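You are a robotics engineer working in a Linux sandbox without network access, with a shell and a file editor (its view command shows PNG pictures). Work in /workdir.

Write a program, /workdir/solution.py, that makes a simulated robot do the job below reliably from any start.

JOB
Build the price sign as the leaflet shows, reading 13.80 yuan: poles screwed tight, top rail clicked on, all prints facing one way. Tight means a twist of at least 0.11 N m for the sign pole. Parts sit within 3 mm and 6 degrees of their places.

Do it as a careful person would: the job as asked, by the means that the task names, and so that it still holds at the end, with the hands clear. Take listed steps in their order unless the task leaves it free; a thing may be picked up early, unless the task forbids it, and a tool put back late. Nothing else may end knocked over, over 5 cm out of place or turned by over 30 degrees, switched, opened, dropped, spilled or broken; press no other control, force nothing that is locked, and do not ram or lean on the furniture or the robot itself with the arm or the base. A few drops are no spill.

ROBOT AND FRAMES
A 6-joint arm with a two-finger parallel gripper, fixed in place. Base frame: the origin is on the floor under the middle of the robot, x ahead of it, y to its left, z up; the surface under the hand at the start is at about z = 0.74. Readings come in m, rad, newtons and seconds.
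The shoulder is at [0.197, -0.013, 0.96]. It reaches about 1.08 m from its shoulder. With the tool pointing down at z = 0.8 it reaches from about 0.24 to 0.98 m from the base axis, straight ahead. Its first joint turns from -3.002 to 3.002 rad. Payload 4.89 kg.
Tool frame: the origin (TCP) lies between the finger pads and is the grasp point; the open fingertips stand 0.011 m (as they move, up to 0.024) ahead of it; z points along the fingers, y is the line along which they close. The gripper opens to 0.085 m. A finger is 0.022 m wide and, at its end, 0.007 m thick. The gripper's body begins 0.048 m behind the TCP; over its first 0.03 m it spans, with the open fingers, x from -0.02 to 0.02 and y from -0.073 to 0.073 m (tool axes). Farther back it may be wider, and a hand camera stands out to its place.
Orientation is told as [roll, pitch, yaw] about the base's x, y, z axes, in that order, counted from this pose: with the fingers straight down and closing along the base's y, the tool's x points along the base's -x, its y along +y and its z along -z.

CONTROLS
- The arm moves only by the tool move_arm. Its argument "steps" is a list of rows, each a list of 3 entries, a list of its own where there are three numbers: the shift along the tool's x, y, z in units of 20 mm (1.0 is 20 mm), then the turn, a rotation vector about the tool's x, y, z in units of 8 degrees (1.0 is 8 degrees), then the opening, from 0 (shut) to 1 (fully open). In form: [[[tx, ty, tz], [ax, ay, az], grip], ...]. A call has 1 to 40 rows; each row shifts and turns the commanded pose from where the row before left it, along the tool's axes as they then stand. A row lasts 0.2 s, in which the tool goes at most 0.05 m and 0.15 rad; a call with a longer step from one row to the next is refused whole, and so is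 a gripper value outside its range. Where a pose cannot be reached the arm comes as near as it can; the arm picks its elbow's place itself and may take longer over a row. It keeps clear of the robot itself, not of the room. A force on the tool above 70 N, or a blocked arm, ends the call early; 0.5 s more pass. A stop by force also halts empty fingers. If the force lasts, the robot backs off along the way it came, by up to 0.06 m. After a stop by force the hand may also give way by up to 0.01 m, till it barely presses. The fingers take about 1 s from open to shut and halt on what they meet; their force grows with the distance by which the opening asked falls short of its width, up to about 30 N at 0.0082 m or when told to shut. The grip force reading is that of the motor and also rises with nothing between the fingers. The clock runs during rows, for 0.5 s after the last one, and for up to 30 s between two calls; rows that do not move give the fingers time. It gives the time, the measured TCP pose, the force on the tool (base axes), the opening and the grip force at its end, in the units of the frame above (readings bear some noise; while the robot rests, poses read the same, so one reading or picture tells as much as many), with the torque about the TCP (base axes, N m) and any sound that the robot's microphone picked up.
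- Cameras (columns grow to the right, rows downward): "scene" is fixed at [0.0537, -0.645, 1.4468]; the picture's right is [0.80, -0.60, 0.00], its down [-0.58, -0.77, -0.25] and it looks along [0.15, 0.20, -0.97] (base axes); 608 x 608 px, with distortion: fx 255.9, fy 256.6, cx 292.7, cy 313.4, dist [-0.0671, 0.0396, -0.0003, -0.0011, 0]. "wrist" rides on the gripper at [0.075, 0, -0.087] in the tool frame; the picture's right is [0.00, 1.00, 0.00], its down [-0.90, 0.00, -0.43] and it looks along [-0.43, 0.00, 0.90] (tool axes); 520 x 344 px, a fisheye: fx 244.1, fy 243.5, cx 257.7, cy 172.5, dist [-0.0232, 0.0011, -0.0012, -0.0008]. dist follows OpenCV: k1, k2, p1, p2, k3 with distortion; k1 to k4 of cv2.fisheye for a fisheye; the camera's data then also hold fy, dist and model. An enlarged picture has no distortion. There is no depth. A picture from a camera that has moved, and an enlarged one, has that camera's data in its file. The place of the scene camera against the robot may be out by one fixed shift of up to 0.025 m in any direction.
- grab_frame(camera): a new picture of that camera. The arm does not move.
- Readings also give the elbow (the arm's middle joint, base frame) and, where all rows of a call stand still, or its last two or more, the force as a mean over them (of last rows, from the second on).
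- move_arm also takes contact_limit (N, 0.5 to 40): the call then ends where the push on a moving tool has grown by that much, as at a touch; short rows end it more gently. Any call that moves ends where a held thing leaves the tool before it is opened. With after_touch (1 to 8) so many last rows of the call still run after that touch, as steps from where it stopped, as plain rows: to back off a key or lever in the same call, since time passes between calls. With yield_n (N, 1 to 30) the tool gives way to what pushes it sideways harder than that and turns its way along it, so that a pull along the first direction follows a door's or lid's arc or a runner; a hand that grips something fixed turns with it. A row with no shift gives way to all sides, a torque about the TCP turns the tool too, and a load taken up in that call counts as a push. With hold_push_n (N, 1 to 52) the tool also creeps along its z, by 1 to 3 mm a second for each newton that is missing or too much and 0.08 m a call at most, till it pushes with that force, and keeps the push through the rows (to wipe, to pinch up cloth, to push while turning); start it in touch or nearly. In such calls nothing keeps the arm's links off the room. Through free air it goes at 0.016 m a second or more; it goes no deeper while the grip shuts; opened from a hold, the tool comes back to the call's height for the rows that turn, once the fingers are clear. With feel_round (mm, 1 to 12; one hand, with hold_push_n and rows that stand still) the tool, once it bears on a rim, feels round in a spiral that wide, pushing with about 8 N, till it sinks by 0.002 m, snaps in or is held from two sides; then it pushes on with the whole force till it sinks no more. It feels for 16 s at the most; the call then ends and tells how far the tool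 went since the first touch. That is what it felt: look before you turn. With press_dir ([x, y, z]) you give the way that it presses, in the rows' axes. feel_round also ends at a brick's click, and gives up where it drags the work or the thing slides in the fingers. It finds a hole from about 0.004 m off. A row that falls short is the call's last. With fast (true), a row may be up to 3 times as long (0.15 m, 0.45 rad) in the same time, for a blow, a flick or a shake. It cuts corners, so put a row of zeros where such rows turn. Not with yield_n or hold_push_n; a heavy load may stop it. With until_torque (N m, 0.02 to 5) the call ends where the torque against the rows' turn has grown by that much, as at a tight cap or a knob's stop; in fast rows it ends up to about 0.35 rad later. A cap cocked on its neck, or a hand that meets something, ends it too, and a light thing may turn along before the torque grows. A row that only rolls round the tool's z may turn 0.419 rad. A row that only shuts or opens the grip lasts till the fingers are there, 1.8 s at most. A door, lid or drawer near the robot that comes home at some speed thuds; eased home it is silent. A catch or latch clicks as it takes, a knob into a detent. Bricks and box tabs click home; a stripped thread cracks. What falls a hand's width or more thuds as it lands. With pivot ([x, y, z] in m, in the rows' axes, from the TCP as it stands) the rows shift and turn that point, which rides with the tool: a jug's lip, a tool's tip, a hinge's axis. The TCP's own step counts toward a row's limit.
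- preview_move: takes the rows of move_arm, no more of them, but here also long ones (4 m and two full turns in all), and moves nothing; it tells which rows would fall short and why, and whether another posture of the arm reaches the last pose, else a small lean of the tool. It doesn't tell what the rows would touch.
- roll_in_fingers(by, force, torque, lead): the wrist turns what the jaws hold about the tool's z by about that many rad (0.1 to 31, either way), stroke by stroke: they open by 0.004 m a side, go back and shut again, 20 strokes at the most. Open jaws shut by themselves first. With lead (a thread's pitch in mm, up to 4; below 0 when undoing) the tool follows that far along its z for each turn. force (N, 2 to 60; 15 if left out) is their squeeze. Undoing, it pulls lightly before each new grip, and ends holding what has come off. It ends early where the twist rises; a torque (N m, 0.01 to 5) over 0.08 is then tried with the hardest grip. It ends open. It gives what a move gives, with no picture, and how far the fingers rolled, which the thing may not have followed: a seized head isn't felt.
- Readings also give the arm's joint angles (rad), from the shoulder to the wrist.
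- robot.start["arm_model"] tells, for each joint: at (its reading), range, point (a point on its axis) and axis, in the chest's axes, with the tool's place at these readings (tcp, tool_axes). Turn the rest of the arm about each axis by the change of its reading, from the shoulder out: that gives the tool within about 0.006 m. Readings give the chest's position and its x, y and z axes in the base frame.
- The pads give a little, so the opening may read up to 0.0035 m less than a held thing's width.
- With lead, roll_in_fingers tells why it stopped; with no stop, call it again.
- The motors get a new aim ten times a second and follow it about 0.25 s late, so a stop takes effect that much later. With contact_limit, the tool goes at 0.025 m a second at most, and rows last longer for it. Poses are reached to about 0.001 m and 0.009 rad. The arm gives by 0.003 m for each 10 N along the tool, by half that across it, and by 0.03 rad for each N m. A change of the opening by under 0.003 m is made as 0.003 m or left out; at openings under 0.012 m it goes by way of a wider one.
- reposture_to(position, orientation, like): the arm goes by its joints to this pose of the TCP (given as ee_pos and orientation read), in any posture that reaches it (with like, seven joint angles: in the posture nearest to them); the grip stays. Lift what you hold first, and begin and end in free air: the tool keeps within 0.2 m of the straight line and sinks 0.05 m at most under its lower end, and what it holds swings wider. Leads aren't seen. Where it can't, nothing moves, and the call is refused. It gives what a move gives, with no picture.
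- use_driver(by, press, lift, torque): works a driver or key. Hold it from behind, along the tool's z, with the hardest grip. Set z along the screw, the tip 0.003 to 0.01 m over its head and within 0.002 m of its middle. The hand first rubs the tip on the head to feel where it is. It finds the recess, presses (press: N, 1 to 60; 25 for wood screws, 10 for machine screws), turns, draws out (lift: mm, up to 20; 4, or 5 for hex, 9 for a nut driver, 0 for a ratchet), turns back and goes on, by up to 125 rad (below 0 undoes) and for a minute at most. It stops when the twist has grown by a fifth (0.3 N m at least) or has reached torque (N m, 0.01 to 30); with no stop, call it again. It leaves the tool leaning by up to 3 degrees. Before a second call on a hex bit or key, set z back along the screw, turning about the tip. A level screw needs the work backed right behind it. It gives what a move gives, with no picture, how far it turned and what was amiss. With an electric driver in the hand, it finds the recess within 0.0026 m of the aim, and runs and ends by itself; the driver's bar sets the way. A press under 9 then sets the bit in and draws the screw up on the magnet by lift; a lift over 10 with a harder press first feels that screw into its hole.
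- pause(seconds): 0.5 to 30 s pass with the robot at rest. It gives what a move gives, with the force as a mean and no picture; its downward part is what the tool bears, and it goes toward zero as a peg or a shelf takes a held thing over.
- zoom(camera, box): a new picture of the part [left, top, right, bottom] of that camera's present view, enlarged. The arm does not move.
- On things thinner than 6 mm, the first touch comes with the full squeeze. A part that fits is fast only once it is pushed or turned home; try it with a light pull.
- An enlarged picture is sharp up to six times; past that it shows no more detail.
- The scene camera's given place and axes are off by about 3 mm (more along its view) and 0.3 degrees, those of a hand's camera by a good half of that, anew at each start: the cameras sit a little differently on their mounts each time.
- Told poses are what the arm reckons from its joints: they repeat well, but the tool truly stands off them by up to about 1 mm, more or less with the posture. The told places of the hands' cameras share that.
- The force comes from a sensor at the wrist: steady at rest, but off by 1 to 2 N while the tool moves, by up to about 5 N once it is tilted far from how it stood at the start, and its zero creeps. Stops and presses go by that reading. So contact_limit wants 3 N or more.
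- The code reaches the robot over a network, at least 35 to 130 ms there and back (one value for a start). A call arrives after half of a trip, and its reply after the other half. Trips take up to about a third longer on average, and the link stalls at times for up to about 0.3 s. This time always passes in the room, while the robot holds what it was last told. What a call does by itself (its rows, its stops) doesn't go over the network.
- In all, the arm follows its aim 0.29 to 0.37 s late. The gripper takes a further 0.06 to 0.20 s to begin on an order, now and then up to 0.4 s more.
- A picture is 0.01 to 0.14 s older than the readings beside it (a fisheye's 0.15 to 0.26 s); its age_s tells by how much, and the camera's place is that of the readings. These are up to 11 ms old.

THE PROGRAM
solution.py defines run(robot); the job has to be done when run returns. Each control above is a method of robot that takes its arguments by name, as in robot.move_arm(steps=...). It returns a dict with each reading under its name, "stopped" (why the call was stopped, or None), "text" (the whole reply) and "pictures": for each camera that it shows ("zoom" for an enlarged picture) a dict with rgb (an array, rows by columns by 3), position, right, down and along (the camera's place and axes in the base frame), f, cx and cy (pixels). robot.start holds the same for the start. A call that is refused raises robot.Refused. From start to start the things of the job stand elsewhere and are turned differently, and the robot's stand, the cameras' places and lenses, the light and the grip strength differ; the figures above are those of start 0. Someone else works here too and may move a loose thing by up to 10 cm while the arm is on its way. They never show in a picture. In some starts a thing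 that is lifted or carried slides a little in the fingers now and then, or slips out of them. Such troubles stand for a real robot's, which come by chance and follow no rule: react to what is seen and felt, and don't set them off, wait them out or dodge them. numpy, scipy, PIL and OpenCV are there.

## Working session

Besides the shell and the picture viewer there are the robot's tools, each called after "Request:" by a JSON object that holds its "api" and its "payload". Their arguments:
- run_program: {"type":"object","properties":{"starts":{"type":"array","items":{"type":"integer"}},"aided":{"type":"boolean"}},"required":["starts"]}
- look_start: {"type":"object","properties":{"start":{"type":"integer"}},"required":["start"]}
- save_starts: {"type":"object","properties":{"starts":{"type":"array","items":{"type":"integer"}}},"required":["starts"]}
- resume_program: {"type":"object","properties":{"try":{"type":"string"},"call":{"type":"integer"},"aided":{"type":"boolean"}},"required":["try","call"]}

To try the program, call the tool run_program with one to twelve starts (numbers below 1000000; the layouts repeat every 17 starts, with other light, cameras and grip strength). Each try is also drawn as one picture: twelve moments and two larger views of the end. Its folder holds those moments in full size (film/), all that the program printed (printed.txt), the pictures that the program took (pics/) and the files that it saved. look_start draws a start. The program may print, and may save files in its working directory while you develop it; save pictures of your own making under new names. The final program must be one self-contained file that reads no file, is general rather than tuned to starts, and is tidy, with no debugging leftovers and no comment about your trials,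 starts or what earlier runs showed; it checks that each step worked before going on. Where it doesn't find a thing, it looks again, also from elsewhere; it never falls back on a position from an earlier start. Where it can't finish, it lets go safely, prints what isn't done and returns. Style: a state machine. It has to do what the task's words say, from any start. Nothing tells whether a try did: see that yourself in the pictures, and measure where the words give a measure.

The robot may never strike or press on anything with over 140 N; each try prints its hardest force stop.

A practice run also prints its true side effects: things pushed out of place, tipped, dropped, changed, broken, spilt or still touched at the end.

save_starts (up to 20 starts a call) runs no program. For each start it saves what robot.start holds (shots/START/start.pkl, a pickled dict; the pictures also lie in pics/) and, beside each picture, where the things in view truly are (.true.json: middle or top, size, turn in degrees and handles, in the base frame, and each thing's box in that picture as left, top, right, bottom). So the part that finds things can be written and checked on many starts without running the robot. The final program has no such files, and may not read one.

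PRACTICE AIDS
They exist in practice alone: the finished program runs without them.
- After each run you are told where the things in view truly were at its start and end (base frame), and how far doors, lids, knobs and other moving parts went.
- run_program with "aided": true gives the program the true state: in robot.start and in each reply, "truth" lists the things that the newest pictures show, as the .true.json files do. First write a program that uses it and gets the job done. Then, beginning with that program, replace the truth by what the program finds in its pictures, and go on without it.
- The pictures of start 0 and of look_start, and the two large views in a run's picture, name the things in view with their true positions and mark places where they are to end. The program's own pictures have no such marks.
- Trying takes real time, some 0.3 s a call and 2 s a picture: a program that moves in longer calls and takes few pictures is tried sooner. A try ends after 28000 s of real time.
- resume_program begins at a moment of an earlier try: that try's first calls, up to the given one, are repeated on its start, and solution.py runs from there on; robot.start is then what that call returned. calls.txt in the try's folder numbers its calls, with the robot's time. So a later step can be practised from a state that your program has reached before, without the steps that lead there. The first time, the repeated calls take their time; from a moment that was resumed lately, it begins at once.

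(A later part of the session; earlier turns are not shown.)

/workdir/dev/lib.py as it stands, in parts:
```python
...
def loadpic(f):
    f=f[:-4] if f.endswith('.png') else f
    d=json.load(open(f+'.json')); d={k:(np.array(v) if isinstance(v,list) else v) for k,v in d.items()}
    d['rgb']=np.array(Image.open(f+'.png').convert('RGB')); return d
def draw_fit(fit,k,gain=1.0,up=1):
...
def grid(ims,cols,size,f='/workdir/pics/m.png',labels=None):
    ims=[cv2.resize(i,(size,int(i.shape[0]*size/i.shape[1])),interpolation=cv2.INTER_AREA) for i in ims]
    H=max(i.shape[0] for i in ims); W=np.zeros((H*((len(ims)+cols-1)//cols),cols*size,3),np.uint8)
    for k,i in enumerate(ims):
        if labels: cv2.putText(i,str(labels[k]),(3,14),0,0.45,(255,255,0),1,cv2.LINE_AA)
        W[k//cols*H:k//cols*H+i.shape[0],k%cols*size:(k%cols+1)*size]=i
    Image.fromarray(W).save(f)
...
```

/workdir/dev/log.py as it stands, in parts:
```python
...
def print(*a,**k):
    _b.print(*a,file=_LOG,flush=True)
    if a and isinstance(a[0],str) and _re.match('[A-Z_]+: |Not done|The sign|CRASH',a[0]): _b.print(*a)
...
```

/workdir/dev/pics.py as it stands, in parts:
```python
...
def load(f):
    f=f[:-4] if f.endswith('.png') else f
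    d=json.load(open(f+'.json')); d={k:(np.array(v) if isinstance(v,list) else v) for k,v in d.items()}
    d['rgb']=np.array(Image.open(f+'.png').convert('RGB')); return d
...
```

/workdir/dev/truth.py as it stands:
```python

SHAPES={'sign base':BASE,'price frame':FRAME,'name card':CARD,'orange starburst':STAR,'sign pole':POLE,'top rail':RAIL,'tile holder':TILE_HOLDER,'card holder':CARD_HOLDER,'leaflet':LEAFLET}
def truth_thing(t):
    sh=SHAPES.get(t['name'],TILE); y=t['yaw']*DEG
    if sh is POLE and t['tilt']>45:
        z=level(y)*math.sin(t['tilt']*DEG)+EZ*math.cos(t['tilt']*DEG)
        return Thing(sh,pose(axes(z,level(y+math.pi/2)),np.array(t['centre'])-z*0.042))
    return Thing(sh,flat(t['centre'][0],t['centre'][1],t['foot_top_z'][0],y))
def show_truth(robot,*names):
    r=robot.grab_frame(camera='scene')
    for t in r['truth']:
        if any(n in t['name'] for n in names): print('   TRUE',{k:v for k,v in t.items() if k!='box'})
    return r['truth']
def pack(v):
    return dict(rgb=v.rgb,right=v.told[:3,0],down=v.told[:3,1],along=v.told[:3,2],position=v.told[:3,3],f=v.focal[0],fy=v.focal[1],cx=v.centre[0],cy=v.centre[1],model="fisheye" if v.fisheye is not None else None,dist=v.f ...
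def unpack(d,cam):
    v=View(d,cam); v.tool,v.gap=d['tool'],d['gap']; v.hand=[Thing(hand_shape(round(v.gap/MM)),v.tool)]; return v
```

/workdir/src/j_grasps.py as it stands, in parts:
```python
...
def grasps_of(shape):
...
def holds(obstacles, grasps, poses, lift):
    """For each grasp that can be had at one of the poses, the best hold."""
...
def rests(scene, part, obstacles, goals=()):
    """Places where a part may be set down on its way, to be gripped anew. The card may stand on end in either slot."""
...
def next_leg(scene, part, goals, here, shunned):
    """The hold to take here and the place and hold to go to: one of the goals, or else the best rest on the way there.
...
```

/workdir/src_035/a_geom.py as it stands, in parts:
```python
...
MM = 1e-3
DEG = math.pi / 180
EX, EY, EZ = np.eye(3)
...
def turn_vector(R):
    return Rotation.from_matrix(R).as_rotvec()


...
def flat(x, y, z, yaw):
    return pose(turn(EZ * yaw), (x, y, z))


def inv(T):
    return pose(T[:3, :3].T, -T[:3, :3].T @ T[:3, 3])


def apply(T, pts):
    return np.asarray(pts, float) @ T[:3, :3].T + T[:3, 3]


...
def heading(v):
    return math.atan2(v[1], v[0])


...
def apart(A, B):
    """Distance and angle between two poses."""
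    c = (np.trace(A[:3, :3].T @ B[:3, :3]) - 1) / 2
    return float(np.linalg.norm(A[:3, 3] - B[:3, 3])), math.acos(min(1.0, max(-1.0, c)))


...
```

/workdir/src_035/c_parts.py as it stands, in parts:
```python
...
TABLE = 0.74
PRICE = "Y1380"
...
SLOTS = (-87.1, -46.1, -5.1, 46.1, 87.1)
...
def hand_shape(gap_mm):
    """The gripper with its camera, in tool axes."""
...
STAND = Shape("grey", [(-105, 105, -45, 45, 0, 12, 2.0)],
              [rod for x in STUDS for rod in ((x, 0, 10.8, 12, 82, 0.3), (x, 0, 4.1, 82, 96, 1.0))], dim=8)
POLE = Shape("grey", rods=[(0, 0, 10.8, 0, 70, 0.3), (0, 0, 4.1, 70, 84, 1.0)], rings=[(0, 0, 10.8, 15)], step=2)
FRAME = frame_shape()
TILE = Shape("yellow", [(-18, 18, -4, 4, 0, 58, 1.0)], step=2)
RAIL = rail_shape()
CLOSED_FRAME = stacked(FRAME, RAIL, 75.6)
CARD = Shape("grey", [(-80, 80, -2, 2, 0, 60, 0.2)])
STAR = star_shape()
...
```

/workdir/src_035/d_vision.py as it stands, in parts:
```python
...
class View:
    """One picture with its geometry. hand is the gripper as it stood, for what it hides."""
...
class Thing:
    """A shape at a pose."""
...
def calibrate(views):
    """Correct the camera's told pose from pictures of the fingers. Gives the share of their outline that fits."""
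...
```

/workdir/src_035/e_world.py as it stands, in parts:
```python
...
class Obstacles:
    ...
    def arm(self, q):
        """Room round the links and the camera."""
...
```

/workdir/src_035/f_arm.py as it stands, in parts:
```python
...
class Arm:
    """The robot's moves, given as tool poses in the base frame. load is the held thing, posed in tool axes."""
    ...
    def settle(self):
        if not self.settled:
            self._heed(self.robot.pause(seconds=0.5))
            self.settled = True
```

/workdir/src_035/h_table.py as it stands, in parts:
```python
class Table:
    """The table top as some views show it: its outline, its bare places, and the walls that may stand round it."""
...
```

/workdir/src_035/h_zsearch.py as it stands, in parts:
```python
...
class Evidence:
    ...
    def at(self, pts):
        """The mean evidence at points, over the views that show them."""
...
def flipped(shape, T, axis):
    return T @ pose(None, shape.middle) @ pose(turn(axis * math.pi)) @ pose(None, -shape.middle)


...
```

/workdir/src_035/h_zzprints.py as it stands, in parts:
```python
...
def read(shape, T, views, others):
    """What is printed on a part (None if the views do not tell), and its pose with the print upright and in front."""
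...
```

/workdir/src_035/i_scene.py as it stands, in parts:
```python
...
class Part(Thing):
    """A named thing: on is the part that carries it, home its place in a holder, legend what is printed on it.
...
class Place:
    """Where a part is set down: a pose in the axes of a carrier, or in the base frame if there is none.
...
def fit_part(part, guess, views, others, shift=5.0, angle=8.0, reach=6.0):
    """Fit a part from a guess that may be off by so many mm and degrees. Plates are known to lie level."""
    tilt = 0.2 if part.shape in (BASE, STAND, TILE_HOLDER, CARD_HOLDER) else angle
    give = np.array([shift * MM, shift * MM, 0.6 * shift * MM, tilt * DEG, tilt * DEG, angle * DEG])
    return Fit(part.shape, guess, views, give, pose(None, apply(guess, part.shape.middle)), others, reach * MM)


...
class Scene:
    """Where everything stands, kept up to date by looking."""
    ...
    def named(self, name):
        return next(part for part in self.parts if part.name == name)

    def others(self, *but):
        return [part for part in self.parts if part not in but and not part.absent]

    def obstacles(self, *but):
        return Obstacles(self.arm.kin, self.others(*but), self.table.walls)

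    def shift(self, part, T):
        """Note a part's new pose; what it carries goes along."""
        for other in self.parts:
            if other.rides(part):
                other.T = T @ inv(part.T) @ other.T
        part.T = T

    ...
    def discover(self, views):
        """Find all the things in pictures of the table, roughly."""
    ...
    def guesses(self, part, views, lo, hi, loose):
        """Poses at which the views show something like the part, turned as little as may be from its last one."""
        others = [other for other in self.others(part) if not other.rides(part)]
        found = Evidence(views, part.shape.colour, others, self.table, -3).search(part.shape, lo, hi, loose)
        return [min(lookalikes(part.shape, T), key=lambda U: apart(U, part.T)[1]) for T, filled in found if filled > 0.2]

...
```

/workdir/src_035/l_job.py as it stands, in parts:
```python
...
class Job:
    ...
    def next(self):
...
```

View /workdir/pics/m1.png

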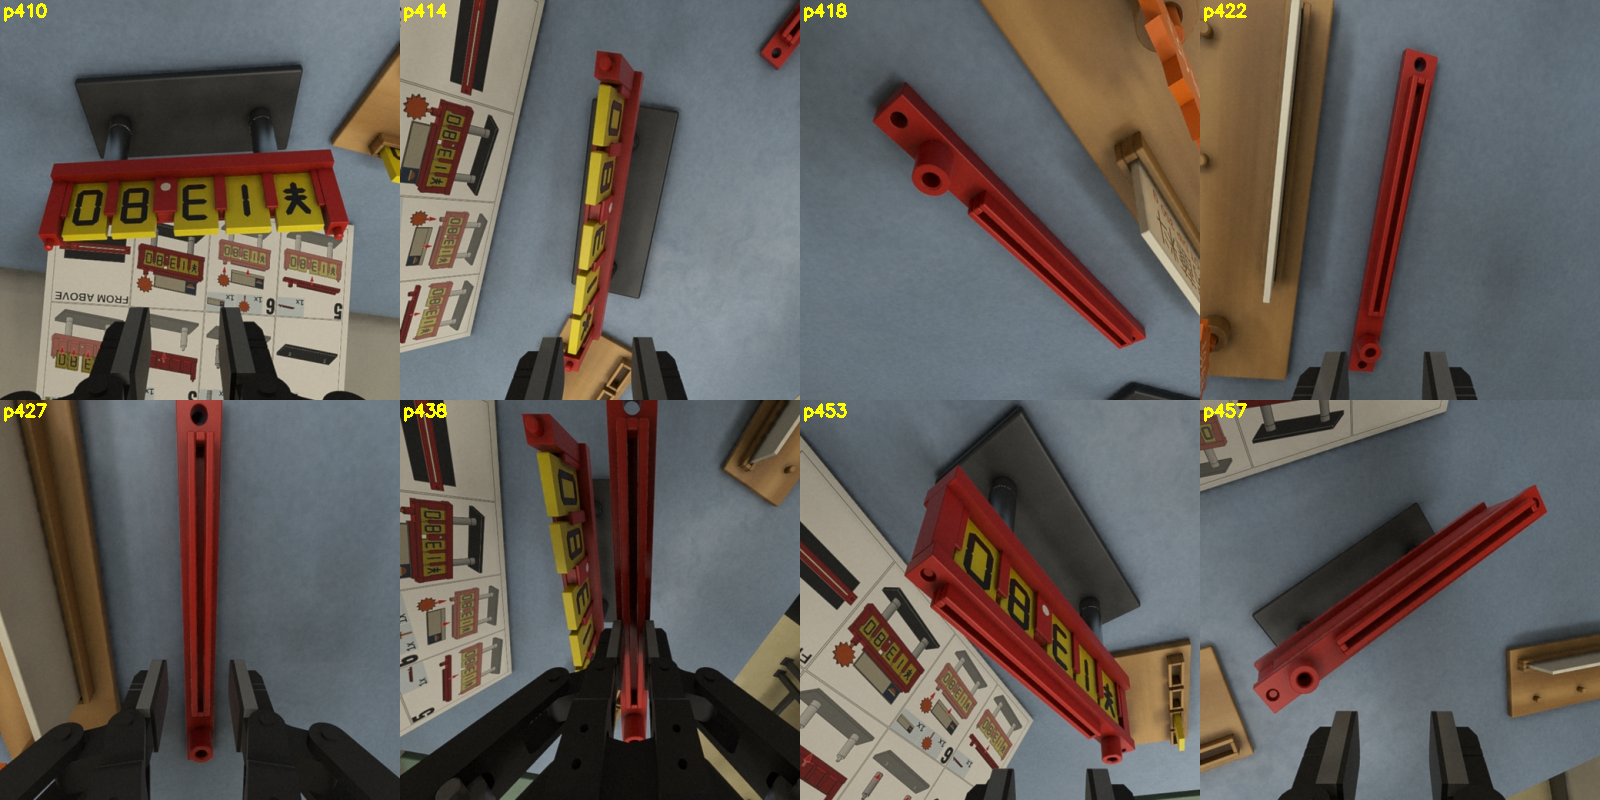

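View /workdir/pics/m2.png

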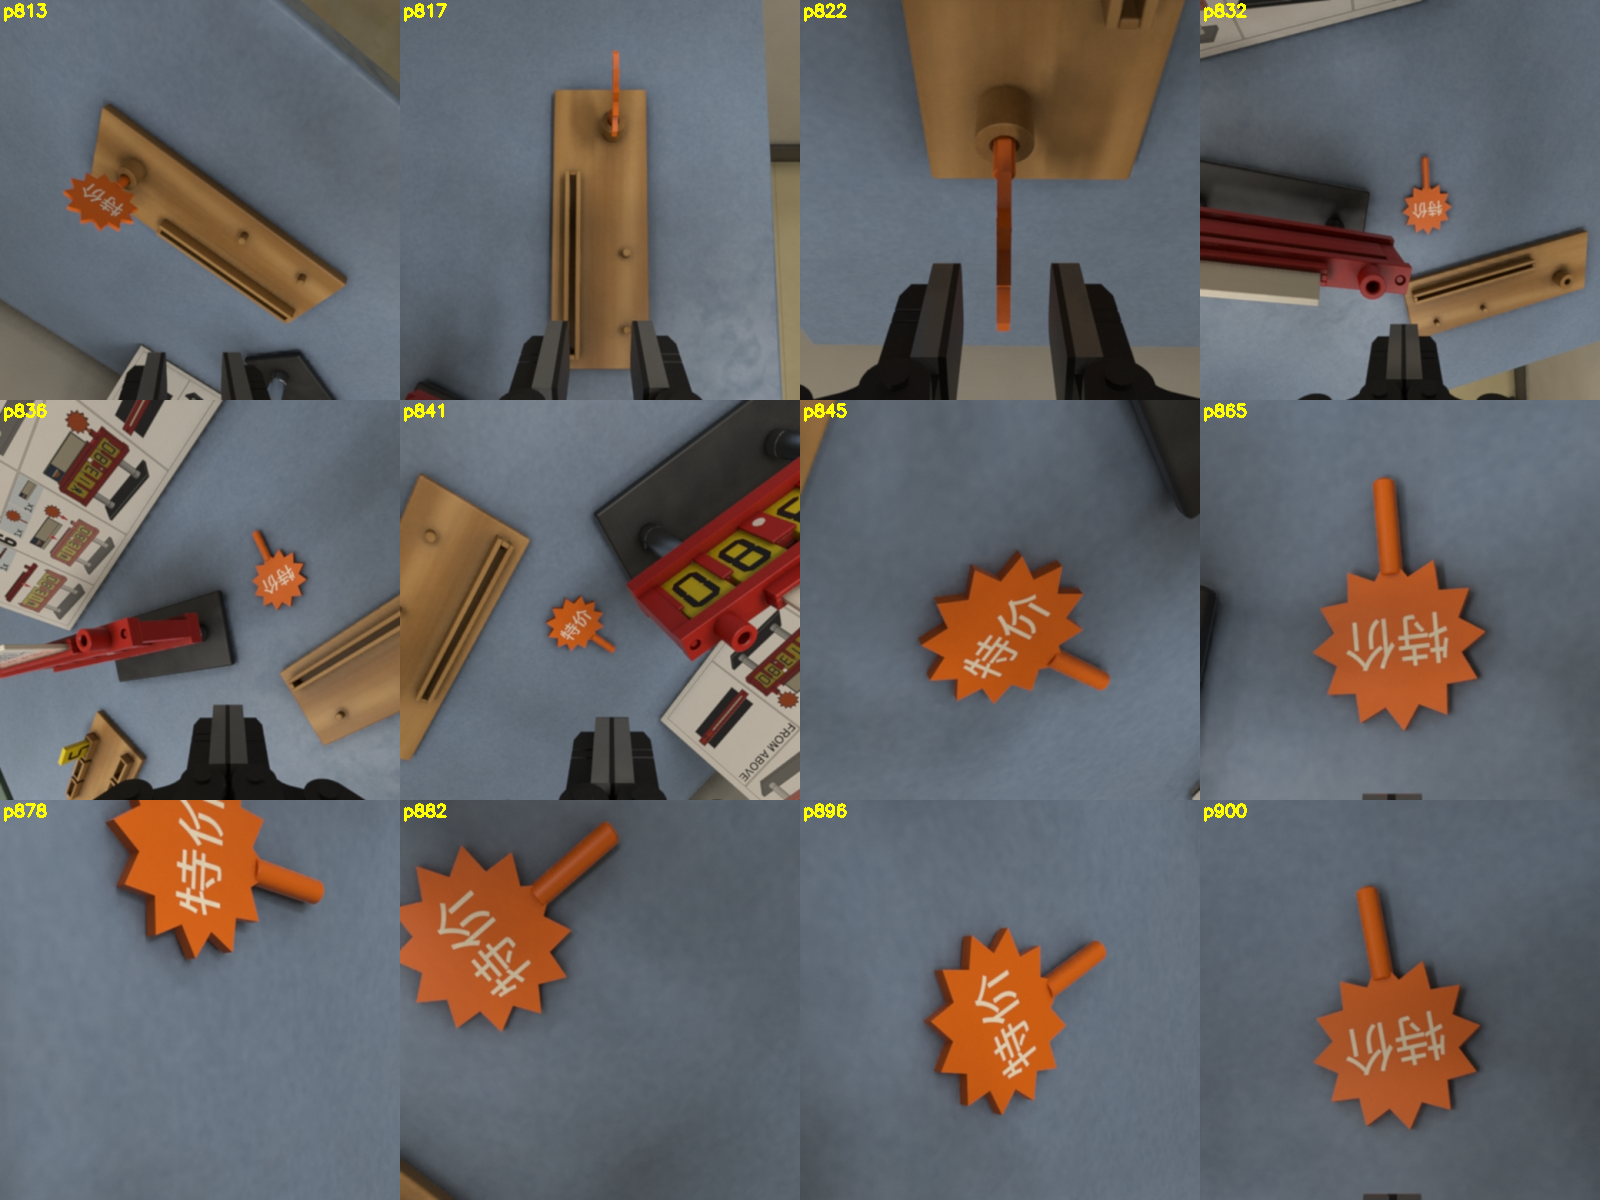

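```bash
cd /workdir; cat dev/lib.py; cat runs/036_start101/pics/418_zoom.json; sed -n 1,60p runs/036_start101/calls.txt | grep -n "zoom\|grab" | tr '\n' ';'; ls runs/036_start101/pics | grep png | sort -n | head -24 | tr '\n' ' '
```

```text
import pickle,glob,time,sys,json
from PIL import Image
exec(compile(''.join(open(f).read() for f in sorted(glob.glob('/workdir/src/[a-z]_*.py')))+open('/workdir/dev/truth.py').read(),'/tmp/all.py','exec'))
open('/tmp/all.py','w').write(''.join(open(f).read() for f in sorted(glob.glob('/workdir/src/[a-z]_*.py'))))
np.set_printoptions(precision=2,suppress=True,linewidth=200)
def mkview(rgb,told,focal,centre,cam):
    return View(dict(rgb=rgb,right=told[:3,0],down=told[:3,1],along=told[:3,2],position=told[:3,3],f=focal[0],fy=focal[1],cx=centre[0],cy=centre[1]),cam)
def loadpic(f):
    f=f[:-4] if f.endswith('.png') else f
    d=json.load(open(f+'.json')); d={k:(np.array(v) if isinstance(v,list) else v) for k,v in d.items()}
    d['rgb']=np.array(Image.open(f+'.png').convert('RGB')); return d
def draw_fit(fit,k,gain=1.0,up=1):
    v=fit.views[k]; m=fit.matches[k]
    im=cv2.resize(np.clip(v.rgb*float(gain),0,255).astype(np.uint8),None,fx=up,fy=up,interpolation=cv2.INTER_CUBIC)
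    if len(m[0]):
        r,_,_,sc=residuals(v,fit.T,m); uv=v.project(apply(fit.T,m[0]))
        for p,w,e,s,kd in zip(uv,m[3],r,sc,m[4]):
            c=((0,255,0) if kd==0 else (0,255,255)) if (w>0 and abs(e)<0.45*MM+0.8/s) else (255,0,255)
            cv2.circle(im,tuple(np.round(((p+0.5)*up-0.5)*16).astype(int)),16,c,-1,cv2.LINE_AA,4)
    return im
def draw_thing(im,v,th,c=(0,255,0)):
    e=Edges(th,v)
    for p in v.project(apply(th.T,e.local)): cv2.circle(im,tuple(np.round(p*16).astype(int)),14,c,-1,cv2.LINE_AA,4)
    return im
def grid(ims,cols,size,f='/workdir/pics/m.png',labels=None):
    ims=[cv2.resize(i,(size,int(i.shape[0]*size/i.shape[1])),interpolation=cv2.INTER_AREA) for i in ims]
    H=max(i.shape[0] for i in ims); W=np.zeros((H*((len(ims)+cols-1)//cols),cols*size,3),np.uint8)
    for k,i in enumerate(ims):
        if labels: cv2.putText(i,str(labels[k]),(3,14),0,0.45,(255,255,0),1,cv2.LINE_AA)
        W[k//cols*H:k//cols*H+i.shape[0],k%cols*size:(k%cols+1)*size]=i
    Image.fromarray(W).save(f)
class Data:
    def __init__(s,run):
        s.run=run; s.tr,vs,s.inside,fv,close=pickle.load(open(run+'/log.pkl','rb')); s.cam=Camera()
        s.views=[unpack(d,s.cam) for d in vs]; s.table=Table(s.views,s.inside)
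        s.fv=[unpack(d,s.cam) for d in fv]; s.close={k:[unpack(d,s.cam) for d in v] for k,v in close.items()}
        s.things={k:truth_thing(t) for k,t in s.tr.items()}
RUNS=sorted(glob.glob('/workdir/runs/02[01]_*'))
def scene_of(r):
    d=Data(r); calibrate(d.fv); sc=Scene.__new__(Scene); sc.table=d.table; shp=dict(INVENTORY); shp.update({'tile':TILE,'name card':CARD,'starburst':STAR})
    sc.parts=[Part(n,shp[n],T) for n,T in pickle.load(open(r+'/found.pkl','rb'))]; return d,sc
{"position": [0.662, 0.0068, 0.9585], "right": [-1.0, 0.0007, -0.0014], "down": [-0.0008, 0.5232, 0.8522], "along": [0.0013, 0.8522, -0.5232], "f": 600.5, "cx": 322.7, "cy": 463.0, "age_s": 0.236}4:4 4.5 s grab_frame;7:7 8.8 s grab_frame;10:10 13.1 s grab_frame;14:14 20.4 s zoom;18:18 24.5 s zoom;22:22 28.8 s zoom;26:26 34.0 s zoom;30:30 37.7 s zoom;34:34 42.1 s zoom;38:38 46.2 s zoom;42:42 50.2 s zoom;47:47 84.8 s zoom;50:50 87.8 s zoom;53:53 90.7 s zoom;57:57 98.0 s zoom;000_scene.png 000_wrist.png 004_wrist.png 008_wrist.png 012_wrist.png 017_zoom.png 022_zoom.png 026_zoom.png 031_zoom.png 035_zoom.png 040_zoom.png 045_zoom.png 049_zoom.png 056_zoom.png 059_zoom.png 063_zoom.png 068_zoom.png 073_zoom.png 077_zoom.png 082_zoom.png 088_zoom.png 099_zoom.png 111_zoom.png 123_zoom.png 
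```

Request:
{"api": "save_starts", "payload": {"starts": [101,103,104]}}

```text
shots/101: start.pkl, pics/000_scene.true.json, pics/000_wrist.true.json
shots/103: start.pkl, pics/000_scene.true.json, pics/000_wrist.true.json
shots/104: start.pkl, pics/000_scene.true.json, pics/000_wrist.true.json
```

```bash
cd /workdir; cat > dev/clean.py <<'E'
exec(open('/workdir/dev/rp.py').read())
class Replay:
    def __init__(s,run,n,discover=True):
        s.run='/workdir/runs/'+run; start=pickle.load(open(f'/workdir/shots/{n}/start.pkl','rb'))
        rb=type('R',(),dict(start=start,Refused=Exception))(); s.arm=Arm(rb); s.sc=sc=Scene(s.arm)
        s.calls=[int(l.split()[0]) for l in open(s.run+'/calls.txt') if 'zoom' in l or 'grab' in l]
        s.ids=sorted(int(os.path.basename(f).split('_')[0]) for f in glob.glob(s.run+'/pics/*.png') if not os.path.basename(f).startswith('000'))
        k=next(i for i in range(3,30) if s.calls[i+1]-s.calls[i]==3 and s.calls[i+2]-s.calls[i+1]==3)
        vs=[s.view(i,0.085) for i in s.ids[:k]]; sc.table=Table(vs,sc.inside); s.sharp=vs[3:]
        print('cal',calibrate([s.view(i,g) for i,g in zip(s.ids[k:k+3],(0.085,0.045,0.012))]))
        if discover: sc.discover(s.sharp)
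    def view(s,i,gap):
        e=s.sc.eyes; v=View(loadpic(glob.glob(f'{s.run}/pics/{i:03d}_*.png')[0]),e.camera)
        v.tool,v.gap=v.told@inv(e.mount),gap; v.hand=[Thing(hand_shape(round(gap/MM)),v.tool)]; return v
E
cat > dev/t_z.py <<'E'
exec(open('/workdir/dev/clean.py').read())
R=Replay('036_start101',101); sc=R.sc; p=sc.named('top rail')
print(p.middle,heading(p.T[:3,0])/DEG,p.T[2,:3])
vs=[R.view(418,0.026),R.view(422,0.026)]
T0=flat(0.662,0.226,TABLE,-53*DEG); ims=[]
for name,T in (('believed',p.T),('rival',flipped(RAIL,p.T,EZ)),('true',T0),('trueflip',flipped(RAIL,T0,EZ))):
    f=fit_part(p,T,vs,sc.others(p)); print(name,'%.2f %.2f %.2f'%(f.share,f.merit,f.firm),f.count,apply(f.T,RAIL.middle)*1000,heading(f.T[:3,0])/DEG,f.T[2,:3])
    if name in('believed','rival'): ims+=[draw_fit(f,0),draw_fit(f,1)]
grid(ims,4,480)
E
time python3 dev/t_z.py
```

```text
cal 0.9646464646464646
[0.66 0.23 0.75] -53.013290041468366 [0.01 0.01 1.  ]
believed 0.92 1.31 0.80 346 [661.02 225.21 757.01] -53.354756986776465 [-0.01  0.04  1.  ]
rival 0.79 1.13 0.64 294 [660.82 225.18 757.29] 126.63811702364866 [ 0.01 -0.05  1.  ]
true 0.92 1.32 0.81 347 [661.08 225.25 756.89] -53.37335903411908 [-0.    0.03  1.  ]
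trueflip 0.79 1.13 0.64 294 [660.85 225.19 757.26] 126.6304624331124 [ 0.01 -0.05  1.  ]
real	0m43.862s
user	0m49.299s
sys	0m2.896s
```

```bash
cd /workdir; cat > dev/t_z.py <<'E'
exec(open('/workdir/dev/clean.py').read())
R=Replay('036_start101',101); sc=R.sc
base=sc.named('base'); base.shape=STAND; base.T=flat(0.501,0.495,TABLE,-26.3*DEG); sc.parts=[p for p in sc.parts if p.shape is not POLE]
fr=sc.named('frame'); fr.T=base.T@at(0,0,82); fr.on=base
tiles=[p for p in sc.parts if p.shape is TILE][:5]
for t,x,g in zip(tiles,SLOTS,PRICE): t.T=fr.T@at(x,0,15.6); t.on=fr; t.legend=g
vs=[R.view(410,0.026),R.view(414,0.026)]
def show(name,f): print(name,SN[f.shape],'%.2f %.2f %.2f'%(f.share,f.merit,f.firm),f.count,apply(f.T,f.shape.middle)*1000,'%.1f'%(heading(f.T[:3,0])/DEG),f.T[2,:3])
for n,T in (('true',fr.T),('flip',flipped(FRAME,fr.T,EZ))): show(n,fit_part(fr,T,vs,sc.others(fr)))
print(sc.settle(fr,vs),heading(fr.T[:3,0])/DEG, sc.settle(tiles[4],vs),tiles[4].middle,heading(tiles[4].T[:3,0])/DEG)
p=sc.named('top rail')
for gap in (0.012,0.026):
  vs=[R.view(418,gap),R.view(422,gap)]
  for n,T in (('true',p.T),('flip',flipped(RAIL,p.T,EZ))): show(n,fit_part(p,T,vs,sc.others(p)))
print(sc.settle(p,vs),heading(p.T[:3,0])/DEG)
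v=R.view(427,0.030); print('G',inv(p.T)@v.tool)
v=R.view(438,0.012); print('tool in frame',inv(fr.T)@v.tool)
for ids in ((453,457),(461,466),(470,474),(494,499)):
  vs=[R.view(i,0.024) for i in ids]; p.T=fr.T@at(0,0,78.6); p.on=fr
  for n,T in (('goal',p.T),('flip',flipped(RAIL,p.T,EZ))): show(str(ids)+n,fit_part(p,T,vs,sc.others(p)))
E
time python3 dev/t_z.py
```

```text
cal 0.9646464646464646
true FRAME 0.70 1.01 0.72 290 [499.42 495.16 865.79] -26.3 [0.   0.01 1.  ]
flip FRAME 0.75 1.01 0.67 289 [501.41 495.51 864.6 ] 154.4 [ 0.01 -0.    1.  ]
True -26.13488890004759 True [0.58 0.46 0.87] -26.542529729162826
true RAIL 0.92 1.31 0.78 345 [661.04 225.15 757.08] -53.4 [-0.    0.04  1.  ]
flip RAIL 0.80 1.13 0.63 295 [660.82 225.09 757.42] 126.6 [ 0.   -0.05  1.  ]
true RAIL 0.92 1.31 0.81 355 [661.08 225.25 756.94] -53.3 [-0.    0.04  1.  ]
flip RAIL 0.80 1.13 0.64 303 [660.82 225.18 757.32] 126.6 [ 0.01 -0.05  1.  ]
True -53.35209680082486
G [[-1.    0.    0.    0.  ]
 [ 0.    1.    0.06 -0.  ]
 [-0.    0.06 -1.    0.08]
 [ 0.    0.    0.    1.  ]]
tool in frame [[ 1.   -0.    0.   -0.  ]
 [-0.   -1.    0.01 -0.05]
 [ 0.   -0.01 -1.    0.13]
 [ 0.    0.    0.    1.  ]]
(453, 457)goal RAIL 0.66 1.02 0.62 155 [499.79 495.08 913.86] -26.1 [-0.    0.01  1.  ]
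(453, 457)flip RAIL 0.86 1.27 0.82 198 [499.83 495.08 913.86] 153.9 [ 0.   -0.01  1.  ]
(461, 466)goal RAIL 0.64 0.97 0.60 177 [499.92 495.52 912.61] -26.1 [-0.   -0.06  1.  ]
(461, 466)flip RAIL 0.89 1.26 0.81 236 [500.2  495.46 912.63] 153.8 [0.   0.05 1.  ]
(470, 474)goal RAIL 0.71 1.03 0.61 258 [498.05 494.33 914.79] -26.2 [-0.    0.02  1.  ]
(470, 474)flip RAIL 0.84 1.26 0.80 251 [500.56 493.27 914.43] 153.8 [ 0.   -0.01  1.  ]
(494, 499)goal RAIL 0.81 1.15 0.65 231 [500.39 495.67 914.  ] -26.3 [0.   0.01 1.  ]
(494, 499)flip RAIL 0.91 1.32 0.80 260 [500.38 495.72 913.77] 153.7 [0. 0. 1.]
real	0m51.482s
user	1m0.154s
sys	0m3.069s
```

```bash
cd /workdir; cat > dev/t_y.py <<'E'
exec(open('/workdir/dev/clean.py').read())
def sign(sc,x,y,yaw,closed):
    base=sc.named('base'); base.shape=STAND; base.T=flat(x,y,TABLE,yaw*DEG); sc.parts=[p for p in sc.parts if p.shape is not POLE]
    fr=sc.named('frame'); fr.T=base.T@at(0,0,82); fr.on=base
    tiles=[p for p in sc.parts if p.shape is TILE][:5]
    for t,x,g in zip(tiles,SLOTS,PRICE): t.T=fr.T@at(x,0,15.6); t.on=fr; t.legend=g
    if closed: fr.shape=CLOSED_FRAME; sc.parts=[p for p in sc.parts if p.shape is not RAIL]
    return base,fr,tiles
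def show(name,f): print(name,SN[f.shape],'%.2f %.2f %.2f'%(f.share,f.merit,f.firm),f.count,apply(f.T,f.shape.middle)*1000,'%.1f'%(heading(f.T[:3,0])/DEG),f.T[2,:3])
if __name__=='__main__':
  R=Replay('036_start101',101); sc=R.sc; base,fr,tiles=sign(sc,0.501,0.495,-26.3,False)
  vs=[R.view(410,0.026),R.view(414,0.026)]
  sc.shift(fr,fit_part(fr,flipped(FRAME,fr.T,EZ),vs,sc.others(fr)).T); t=tiles[4]
  print('with frame flipped: tile check',sc.settle(t,vs),apart(t.T,fr.T@at(87.1,0,15.6)))
  R=Replay('036_start104',104); sc=R.sc; base,fr,tiles=sign(sc,0.4645,0.4535,-9,True); c=sc.named('name card'); c.on=fr
  for ids in ((603,607),(611,615),(619,623)):
    vs=[R.view(i,0.022) for i in ids]; c.T=fr.T@at(-21.7,0,86.4)
    print(sc.settle(fr,vs),sc.settle(c,vs),fr.T[2,:3]/DEG); E=inv(fr.T@at(-21.7,0,86.4))@c.T; print('  foot',E[:3,3]*1000,'mid',(apply(E,CARD.middle)-CARD.middle)*1000,turn_vector(E[:3,:3])/DEG)
E
cat > dev/t_z.py <<'E'
__name__='x'; exec(open('/workdir/dev/t_y.py').read())
R=Replay('036_start103',103); sc=R.sc; base,fr,tiles=sign(sc,0.420,0.765,-23.6,True); c=sc.named('name card'); c.on=fr; c.T=fr.T@at(-21.7,0,86.4)
st=sc.named('starburst'); st.on=None; kin=sc.arm.kin; print('origin',kin.origin,'walls',sc.table.walls)
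st.absent=True; vs=[R.view(i,0.0) for i in (832,836,841)]
T=sc.guesses(st,vs,np.array([.4,.5,0]),np.array([.9,1,0]),True)[0]; st.T=T; st.absent=False
out=[]
for ids in ((845,849),(861,865),(878,882),(896,900),(913,917),(930,935)):
    vs=[R.view(i,0.0) for i in ids]; ok=sc.settle(st,vs)
    if not ok:
        g=sc.guesses(st,vs,st.middle-0.15,st.middle+0.15,True); st.T=g[0]; ok=sc.settle(st,vs)
    ob=sc.obstacles(st); print(ids,ok,st.middle,'r %.3f'%np.linalg.norm((st.middle-kin.origin)[:2]),'top towards %.0f'%(heading(st.T[:3,2])/DEG),collections.Counter(why(ob,g,st.T,0.045) for g in grasps_of(STAR)))
    out.append(st.T)
pickle.dump(([(p.name,SN[p.shape],p.T) for p in sc.parts],out,(sc.table.T,sc.table.half,sc.table.walls)),open('/workdir/dev/s103.pkl','wb'))
E
(python3 dev/t_y.py > /tmp/y.txt 2>&1 &) ; python3 dev/t_z.py; sleep 20; cat /tmp/y.txt; grep -h -A3 "pause" runs/034_start37/log.txt | grep -o "pause.*ft_force[^;]*;.*finger_gap[^;]*" | awk '{print}' | sed 's/.*ft_force/F/;s/ft_torque.*finger/ finger/' | sed -n 20,110p | tr '\n' '|'
```

```text
cal 0.9494949494949495
origin [0.06 0.   0.96] walls [(array([0., 1., 0.]), np.float64(1.122)), (array([ 1., -0., -0.]), np.float64(1.044)), (array([-1.,  0.,  0.]), np.float64(0.25199999999999995))]
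(845, 849) True [0.6  0.74 0.74] r 0.915 top towards -97 Counter({'flat': 44, 'reach': 12, 'hand': 8, 'OK': 5, 'posture': 3, 'links': 2})
(861, 865) True [0.6  0.74 0.74] r 0.915 top towards -98 Counter({'flat': 44, 'reach': 12, 'hand': 8, 'OK': 4, 'posture': 3, 'links': 2, 'open': 1})
(878, 882) True [0.6  0.74 0.74] r 0.913 top towards -94 Counter({'flat': 44, 'reach': 12, 'hand': 10, 'OK': 6, 'links': 2})
(896, 900) True [0.64 0.76 0.74] r 0.954 top towards -92 Counter({'flat': 44, 'reach': 18, 'OK': 9, 'links': 3})
(913, 917) True [0.68 0.78 0.74] r 0.999 top towards -92 Counter({'flat': 44, 'reach': 22, 'OK': 6, 'links': 2})
(930, 935) True [0.73 0.78 0.74] r 1.030 top towards -92 Counter({'flat': 44, 'reach': 24, 'OK': 4, 'links': 2})
F: [0.4, 0.6, 0.4]; finger_gap: 0.0396|F: [0.1, 1.9, 0.0]; finger_gap: 0.0396|F: [-0.7, 0.7, -0.3]; finger_gap: 0.0396|F: [0.6, 1.5, 1.0]; finger_gap: 0.0396|F: [1.4, 0.7, -0.8]; finger_gap: 0.0396|F: [1.0, 0.6, 0.7]; finger_gap: 0.0396|F: [-3.4, 2.3, -2.4]; finger_gap: 0.0221|F: [-0.5, 0.7, -0.1]; finger_gap: 0.04|F: [-2.7, 1.4, -1.9]; finger_gap: 0.0396|F: [-0.4, 1.1, -0.5]; finger_gap: 0.0396|F: [1.2, 1.9, -0.9]; finger_gap: 0.0396|F: [-0.6, 1.8, -1.3]; finger_gap: 0.0396|F: [1.6, 0.7, 0.7]; finger_gap: 0.0336|F: [1.0, 1.4, -1.7]; finger_gap: 0.0163|F: [0.9, 1.2, -0.7]; finger_gap: 0.0163|F: [0.8, 1.4, -0.4]; finger_gap: 0.0336|F: [0.2, 1.0, -0.2]; finger_gap: 0.0336|F: [-0.5, 0.4, 0.1]; finger_gap: 0.0223|F: [0.6, 0.8, -0.4]; finger_gap: 0.0039|F: [-2.1, 2.9, -1.5]; finger_gap: 0.0221|F: [1.7, 0.8, -0.2]; finger_gap: 0.0221|F: [0.8, 1.8, -1.1]; finger_gap: 0.0221|F: [2.2, 1.3, 0.3]; finger_gap: 0.0221|F: [0.5, 2.4, 0.6]; finger_gap: 0.0221|F: [1.5, 0.7, 0.1]; finger_gap: 0.0221|F: [-0.3, 0.6, -0.2]; finger_gap: 0.026|F: [-0.1, 0.8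, -0.3]; finger_gap: 0.0087|F: [3.0, 0.7, -0.2]; finger_gap: 0.0255|F: [2.2, 1.5, 0.5]; finger_gap: 0.0255|F: [-0.5, 1.1, -1.0]; finger_gap: 0.0255|F: [0.0, 0.8, -0.2]; finger_gap: 0.0255|F: [0.3, 1.3, 0.3]; finger_gap: 0.0255|F: [-0.7, 1.1, -0.5]; finger_gap: 0.0087|F: [3.0, 1.9, 1.4]; finger_gap: 0.0255|F: [0.7, 2.2, 0.0]; finger_gap: 0.0255|F: [0.2, 1.8, -1.1]; finger_gap: 0.0255|F: [-0.3, 1.3, -0.5]; finger_gap: 0.0255|F: [0.1, 1.0, 0.4]; finger_gap: 0.0255|F: [0.3, 0.3, -0.3]; finger_gap: 0.0087|F: [2.5, 1.9, -0.2]; finger_gap: 0.0255|F: [-0.6, 1.6, -0.5]; finger_gap: 0.0255|F: [-0.4, 2.4, -0.4]; finger_gap: 0.0255|F: [-1.1, 0.2, -0.8]; finger_gap: 0.0255|F: [-0.5, 1.5, 0.7]; finger_gap: 0.0255|F: [-0.6, 0.7, 0.3]; finger_gap: 0.0087|F: [2.2, 1.1, 0.8]; finger_gap: 0.026|F: [1.1, 1.1, -1.2]; finger_gap: 0.026|F: [-0.6, 0.4, -0.8]; finger_gap: 0.026|F: [-0.6, 0.9, -0.9]; finger_gap: 0.026|F: [-0.5, 0.6, -0.3]; finger_gap: 0.026|F: [-0.1, 1.0, 0.1]; finger_gap: 0.0087|F: [2.0, 1.0, 0.0]; finger_gap: 0.026|F: [1.0, 0.7, 0.3]; finger_gap: 0.026|F: [1.2, 1.3, 0.2]; finger_gap: 0.026|F: [1.9, 0.6, -0.1]; finger_gap: 0.026|F: [1.1, 1.6, 0.0]; finger_gap: 0.0421|F: [0.3, 2.2, -1.4]; finger_gap: 0.0228|F: [-1.0, 1.6, -0.1]; finger_gap: 0.0228|F: [-1.8, 2.0, -1.6]; finger_gap: 0.0421|F: [-0.2, 0.6, -0.4]; finger_gap: 0.0421|F: [1.2, 1.7, 0.3]; finger_gap: 0.0361|F: [2.2, 1.1, -1.5]; finger_gap: 0.0179|F: [-0.7, 1.3, -1.2]; finger_gap: 0.0179|F: [-0.7, 1.6, -1.0]; finger_gap: 0.0361|F: [-1.0, 1.7, -1.4]; finger_gap: 0.0361|F: [-0.8, 0.6, 0.5]; finger_gap: 0.0299|F: [0.4, 1.4, -2.1]; finger_gap: 0.0129|F: [2.0, 0.6, -0.1]; finger_gap: 0.0237|F: [0.7, 0.5, -0.2]; finger_gap: 0.0237|F: [-1.3, 1.1, -0.5]; finger_gap: 0.0237|F: [0.8, 0.8, -0.4]; finger_gap: 0.0237|F: [0.5, 0.4, 0.3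]; finger_gap: 0.0237|F: [0.9, -0.1, -0.2]; finger_gap: 0.0039|F: [2.3, 1.8, 1.0]; finger_gap: 0.0221|F: [1.0, 1.2, -0.2]; finger_gap: 0.0221|F: [-0.7, 1.3, -0.7]; finger_gap: 0.0221|F: [1.1, 0.5, -0.4]; finger_gap: 0.0221|F: [1.7, 0.8, 0.7]; finger_gap: 0.0221|F: [1.1, 0.3, -0.8]; finger_gap: 0.0039|F: [2.3, 1.0, -0.1]; finger_gap: 0.0221|F: [-2.5, 2.3, -1.7]; finger_gap: 0.0221|F: [3.6, 1.8, 1.3]; finger_gap: 0.0221|F: [0.8, 1.0, -0.2]; finger_gap: 0.0221|
```

```bash
cd /workdir; sleep 30; cat /tmp/y.txt; cat > dev/t_z.py <<'E'
exec(open('/workdir/dev/clean.py').read())
parts,outs,tab=pickle.load(open('/workdir/dev/s103.pkl','rb')); G=globals()
start=pickle.load(open('/workdir/shots/103/start.pkl','rb')); arm=Arm(type('R',(),dict(start=start,Refused=Exception))()); sc=Scene(arm)
t=sc.table=Table.__new__(Table); t.T,t.half,t.walls=tab
sc.parts=[Part(n,G[s],T) for n,s,T in parts]; st=sc.named('starburst'); fr=sc.named('frame'); ch=sc.named('card holder'); st.home=Place(ch,at(90,-12,12),20,6)
goal=Place(fr,at(92,0,86.4),20,6); gs=grasps_of(STAR)
if __name__=='__main__':
  ob=sc.obstacles(st)
  print('goal',[gs.index(g) for g in holds(ob,[g for g in gs if not g.rough],[goal.T],0.05)])
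  for T in outs[:4]:
    st.T=T; t0=time.time(); here=holds(ob,gs,[T],0.045); print([gs.index(g) for g in here],next_leg(sc,st,[goal],here,collections.Counter()),time.time()-t0)
  for pl in rests(sc,st,ob,[goal])[:20]: print(pl.carrier and pl.carrier.name,pl.T[:3,3],pl.T[2,:3],[gs.index(g) for g in holds(ob,gs,[pl.T],pl.entry+0.03)])
  for i,g in enumerate(gs): print(i,g.rough,g.G[:3,2],g.G[:3,0],end=';')
E
python3 dev/t_z.py
```

```text
cal 0.9646464646464646
with frame flipped: tile check True (0.0002899651775581997, 3.136448033898019)
cal 0.9696969696969697
True True [ 0.16  0.24 57.3 ]
  foot [0.15 6.69 0.61] mid [0.25 5.34 0.58] [2.58 0.2  0.09]
True True [ 0.19  0.48 57.29]
  foot [ 0.07  6.42 -0.07] mid [ 0.19  5.54 -0.08] [1.67 0.23 0.12]
True True [-0.08  0.11 57.3 ]
  foot [-0.86  1.03  0.16] mid [-0.91  2.72  0.11] [-3.22 -0.1  -0.18]
goal [0, 1, 4, 5, 8, 9, 13]
[18, 34, 35, 38, 63] None 8.020149946212769
[34, 35, 38, 63] None 7.435455799102783
[18, 34, 35, 38, 62, 63] None 8.089256286621094
[14, 15, 18, 34, 35, 38, 54, 55, 58] None 7.365655183792114
card holder [0.77 0.59 0.75] [0. 0. 1.] [4, 5, 8, 9, 12, 13, 26, 27, 30, 31, 46, 47, 50, 51, 66, 67, 70, 71]
card holder [0.77 0.59 0.75] [0. 0. 1.] [2, 3, 6, 7, 10, 11, 14, 15, 18, 19, 34, 35, 38, 39, 54, 55, 58, 59]
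None [0.35 0.6  0.74] [0. 1. 0.] [14, 15, 16, 17, 18, 20, 21, 22, 23, 34, 35, 36, 37, 40, 41, 42, 43, 54, 55, 56, 57, 58, 59, 60, 61, 62, 63]
None [0.36 0.57 0.74] [0. 1. 0.] [16, 20, 22, 36, 37, 40, 41, 42, 43, 54, 55, 56, 57, 58, 60, 61, 62, 63]
None [0.4  0.56 0.74] [0. 1. 0.] [16, 17, 20, 21, 22, 23, 34, 35, 36, 37, 40, 41, 42, 43, 56, 57, 60, 61, 62, 63]
None [0.43 0.57 0.74] [0. 1. 0.] [14, 15, 16, 17, 18, 19, 20, 21, 22, 23, 34, 35, 36, 37, 38, 40, 41, 42, 43, 54, 56, 57, 60, 61, 62, 63]
None [0.44 0.6  0.74] [0. 1. 0.] [14, 15, 16, 17, 18, 19, 20, 21, 22, 23, 34, 35, 37, 38, 39, 42, 43, 54, 55, 56, 57, 58, 60, 61, 62, 63]
None [0.43 0.63 0.74] [0. 1. 0.] [15, 17, 19, 23, 34, 35, 38, 39, 42, 43, 54, 55, 56, 57, 58, 59, 60, 61, 62, 63]
None [0.4  0.64 0.74] [0. 1. 0.] [14, 15, 17, 18, 19, 22, 23, 34, 35, 36, 37, 38, 39, 40, 41, 42, 43, 54, 55, 58, 59, 62, 63]
None [0.36 0.63 0.74] [0. 1. 0.] [14, 15, 16, 17, 18, 19, 20, 21, 22, 23, 34, 35, 36, 37, 38, 41, 42, 43, 54, 55, 56, 57, 58, 59, 62, 63]
None [0.44 0.6  0.74] [ 0. -1.  0.] [24, 25, 26, 27, 28, 29, 30, 31, 32, 33, 44, 45, 46, 47, 48, 49, 51, 52, 53, 64, 66, 67, 70, 71, 72, 73]
None [0.43 0.63 0.74] [ 0. -1.  0.] [24, 26, 30, 32, 44, 45, 46, 47, 48, 49, 50, 51, 52, 53, 66, 67, 70, 71, 72, 73]
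None [0.4  0.64 0.74] [ 0. -1.  0.] [24, 26, 27, 30, 31, 32, 33, 46, 47, 50, 51, 52, 53, 64, 65, 66, 67, 68, 69, 70, 71, 72, 73]
None [0.36 0.63 0.74] [ 0. -1.  0.] [24, 25, 26, 27, 28, 29, 30, 31, 32, 33, 44, 45, 46, 47, 50, 51, 52, 53, 64, 65, 66, 67, 68, 71, 72, 73]
None [0.35 0.6  0.74] [ 0. -1.  0.] [24, 25, 26, 27, 28, 29, 31, 32, 33, 44, 45, 46, 47, 48, 49, 50, 51, 52, 53, 64, 65, 66, 67, 68, 69, 72, 73]
None [0.36 0.57 0.74] [ 0. -1.  0.] [25, 29, 33, 44, 45, 46, 47, 48, 49, 51, 52, 53, 64, 65, 68, 69, 72, 73]
None [0.4  0.56 0.74] [ 0. -1.  0.] [24, 25, 28, 29, 32, 33, 44, 45, 48, 49, 52, 53, 64, 65, 66, 67, 68, 69, 72, 73]
None [0.43 0.57 0.74] [ 0. -1.  0.] [24, 25, 26, 27, 28, 29, 30, 31, 32, 33, 44, 45, 47, 48, 49, 52, 53, 64, 65, 66, 67, 68, 69, 71, 72, 73]
None [0.23 0.52 0.74] [0. 1. 0.] [14, 15, 16, 17, 18, 19, 20, 21, 22, 23, 34, 35, 36, 37, 38, 39, 40, 41, 42, 43, 54, 55, 56, 57, 58, 59, 61, 62, 63]
None [0.25 0.49 0.74] [0. 1. 0.] [14, 16, 17, 18, 20, 21, 22, 23, 34, 35, 36, 37, 38, 39, 40, 41, 42, 43, 54, 55, 56, 57, 58, 59, 60, 61, 62, 63]
0 False [ 0.  0. -1.] [-1.  0.  0.];1 False [ 0.  0. -1.] [ 1. -0.  0.];2 False [-0.26  0.   -0.97] [-0.97  0.    0.26];3 False [-0.26  0.   -0.97] [ 0.97  0.   -0.26];4 False [ 0.26  0.   -0.97] [-0.97  0.   -0.26];5 False [ 0.26  0.   -0.97] [ 0.97 -0.    0.26];6 False [-0.5   0.   -0.87] [-0.87  0.    0.5 ];7 False [-0.5   0.   -0.87] [ 0.87  0.   -0.5 ];8 False [ 0.5   0.   -0.87] [-0.87  0.   -0.5 ];9 False [ 0.5   0.   -0.87] [ 0.87 -0.    0.5 ];10 False [-0.71  0.   -0.71] [-0.71  0.    0.71];11 False [-0.71  0.   -0.71] [ 0.71  0.   -0.71];12 False [ 0.71  0.   -0.71] [-0.71  0.   -0.71];13 False [ 0.71  0.   -0.71] [ 0.71 -0.    0.71];14 True [ 0.   -0.87 -0.5 ] [ 0.    0.5  -0.87];15 True [ 0.   -0.87 -0.5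 ] [ 0.   -0.5   0.87];16 True [ 0.   -0.87  0.5 ] [ 0.   -0.5  -0.87];17 True [ 0.   -0.87  0.5 ] [-0.    0.5   0.87];18 True [ 0.   -0.74 -0.67] [ 0.    0.67 -0.74];19 True [ 0.   -0.74 -0.67] [ 0.   -0.67  0.74];20 True [ 0.   -0.74  0.67] [ 0.   -0.67 -0.74];21 True [ 0.   -0.74  0.67] [-0.    0.67  0.74];22 True [ 0. -1.  0.] [ 0.  0. -1.];23 True [ 0. -1.  0.] [-0.  0.  1.];24 True [0.   0.87 0.5 ] [ 0.   -0.5   0.87];25 True [0.   0.87 0.5 ] [ 0.    0.5  -0.87];26 True [ 0.    0.87 -0.5 ] [-0.    0.5   0.87];27 True [ 0.    0.87 -0.5 ] [ 0.   -0.5  -0.87];28 True [0.   0.74 0.67] [ 0.   -0.67  0.74];29 True [0.   0.74 0.67] [ 0.    0.67 -0.74];30 True [ 0.    0.74 -0.67] [-0.    0.67  0.74];31 True [ 0.    0.74 -0.67] [ 0.   -0.67 -0.74];32 True [0. 1. 0.] [0. 0. 1.];33 True [0. 1. 0.] [ 0.  0. -1.];34 True [-0.25 -0.87 -0.43] [-0.43  0.5  -0.75];35 True [-0.25 -0.87 -0.43] [ 0.43 -0.5   0.75];36 True [ 0.25 -0.87  0.43] [-0.43 -0.5  -0.75];37 True [ 0.25 -0.87  0.43] [0.43 0.5  0.75];38 True [-0.33 -0.74 -0.58] [-0.37  0.67 -0.64];39 True [-0.33 -0.74 -0.58] [ 0.37 -0.67  0.64];40 True [ 0.33 -0.74  0.58] [-0.37 -0.67 -0.64];41 True [ 0.33 -0.74  0.58] [0.37 0.67 0.64];42 True [ 0. -1.  0.] [-0.5  -0.   -0.87];43 True [ 0. -1.  0.] [0.5  0.   0.87];44 True [0.25 0.87 0.43] [ 0.43 -0.5   0.75];45 True [0.25 0.87 0.43] [-0.43  0.5  -0.75];46 True [-0.25  0.87 -0.43] [0.43 0.5  0.75];47 True [-0.25  0.87 -0.43] [-0.43 -0.5  -0.75];48 True [0.33 0.74 0.58] [ 0.37 -0.67  0.64];49 True [0.33 0.74 0.58] [-0.37  0.67 -0.64];50 True [-0.33  0.74 -0.58] [0.37 0.67 0.64];51 True [-0.33  0.74 -0.58] [-0.37 -0.67 -0.64];52 True [0. 1. 0.] [ 0.5  -0.    0.87];53 True [0. 1. 0.] [-0.5   0.   -0.87];54 True [ 0.25 -0.87 -0.43] [ 0.43  0.5  -0.75];55 True [ 0.25 -0.87 -0.43] [-0.43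 -0.5   0.75];56 True [-0.25 -0.87  0.43] [ 0.43 -0.5  -0.75];57 True [-0.25 -0.87  0.43] [-0.43  0.5   0.75];58 True [ 0.33 -0.74 -0.58] [ 0.37  0.67 -0.64];59 True [ 0.33 -0.74 -0.58] [-0.37 -0.67  0.64];60 True [-0.33 -0.74  0.58] [ 0.37 -0.67 -0.64];61 True [-0.33 -0.74  0.58] [-0.37  0.67  0.64];62 True [ 0. -1.  0.] [ 0.5   0.   -0.87];63 True [ 0. -1.  0.] [-0.5   0.    0.87];64 True [-0.25  0.87  0.43] [-0.43 -0.5   0.75];65 True [-0.25  0.87  0.43] [ 0.43  0.5  -0.75];66 True [ 0.25  0.87 -0.43] [-0.43  0.5   0.75];67 True [ 0.25  0.87 -0.43] [ 0.43 -0.5  -0.75];68 True [-0.33  0.74  0.58] [-0.37 -0.67  0.64];69 True [-0.33  0.74  0.58] [ 0.37  0.67 -0.64];70 True [ 0.33  0.74 -0.58] [-0.37  0.67  0.64];71 True [ 0.33  0.74 -0.58] [ 0.37 -0.67 -0.64];72 True [0. 1. 0.] [-0.5   0.    0.87];73 True [0. 1. 0.] [ 0.5   0.   -0.87];
```

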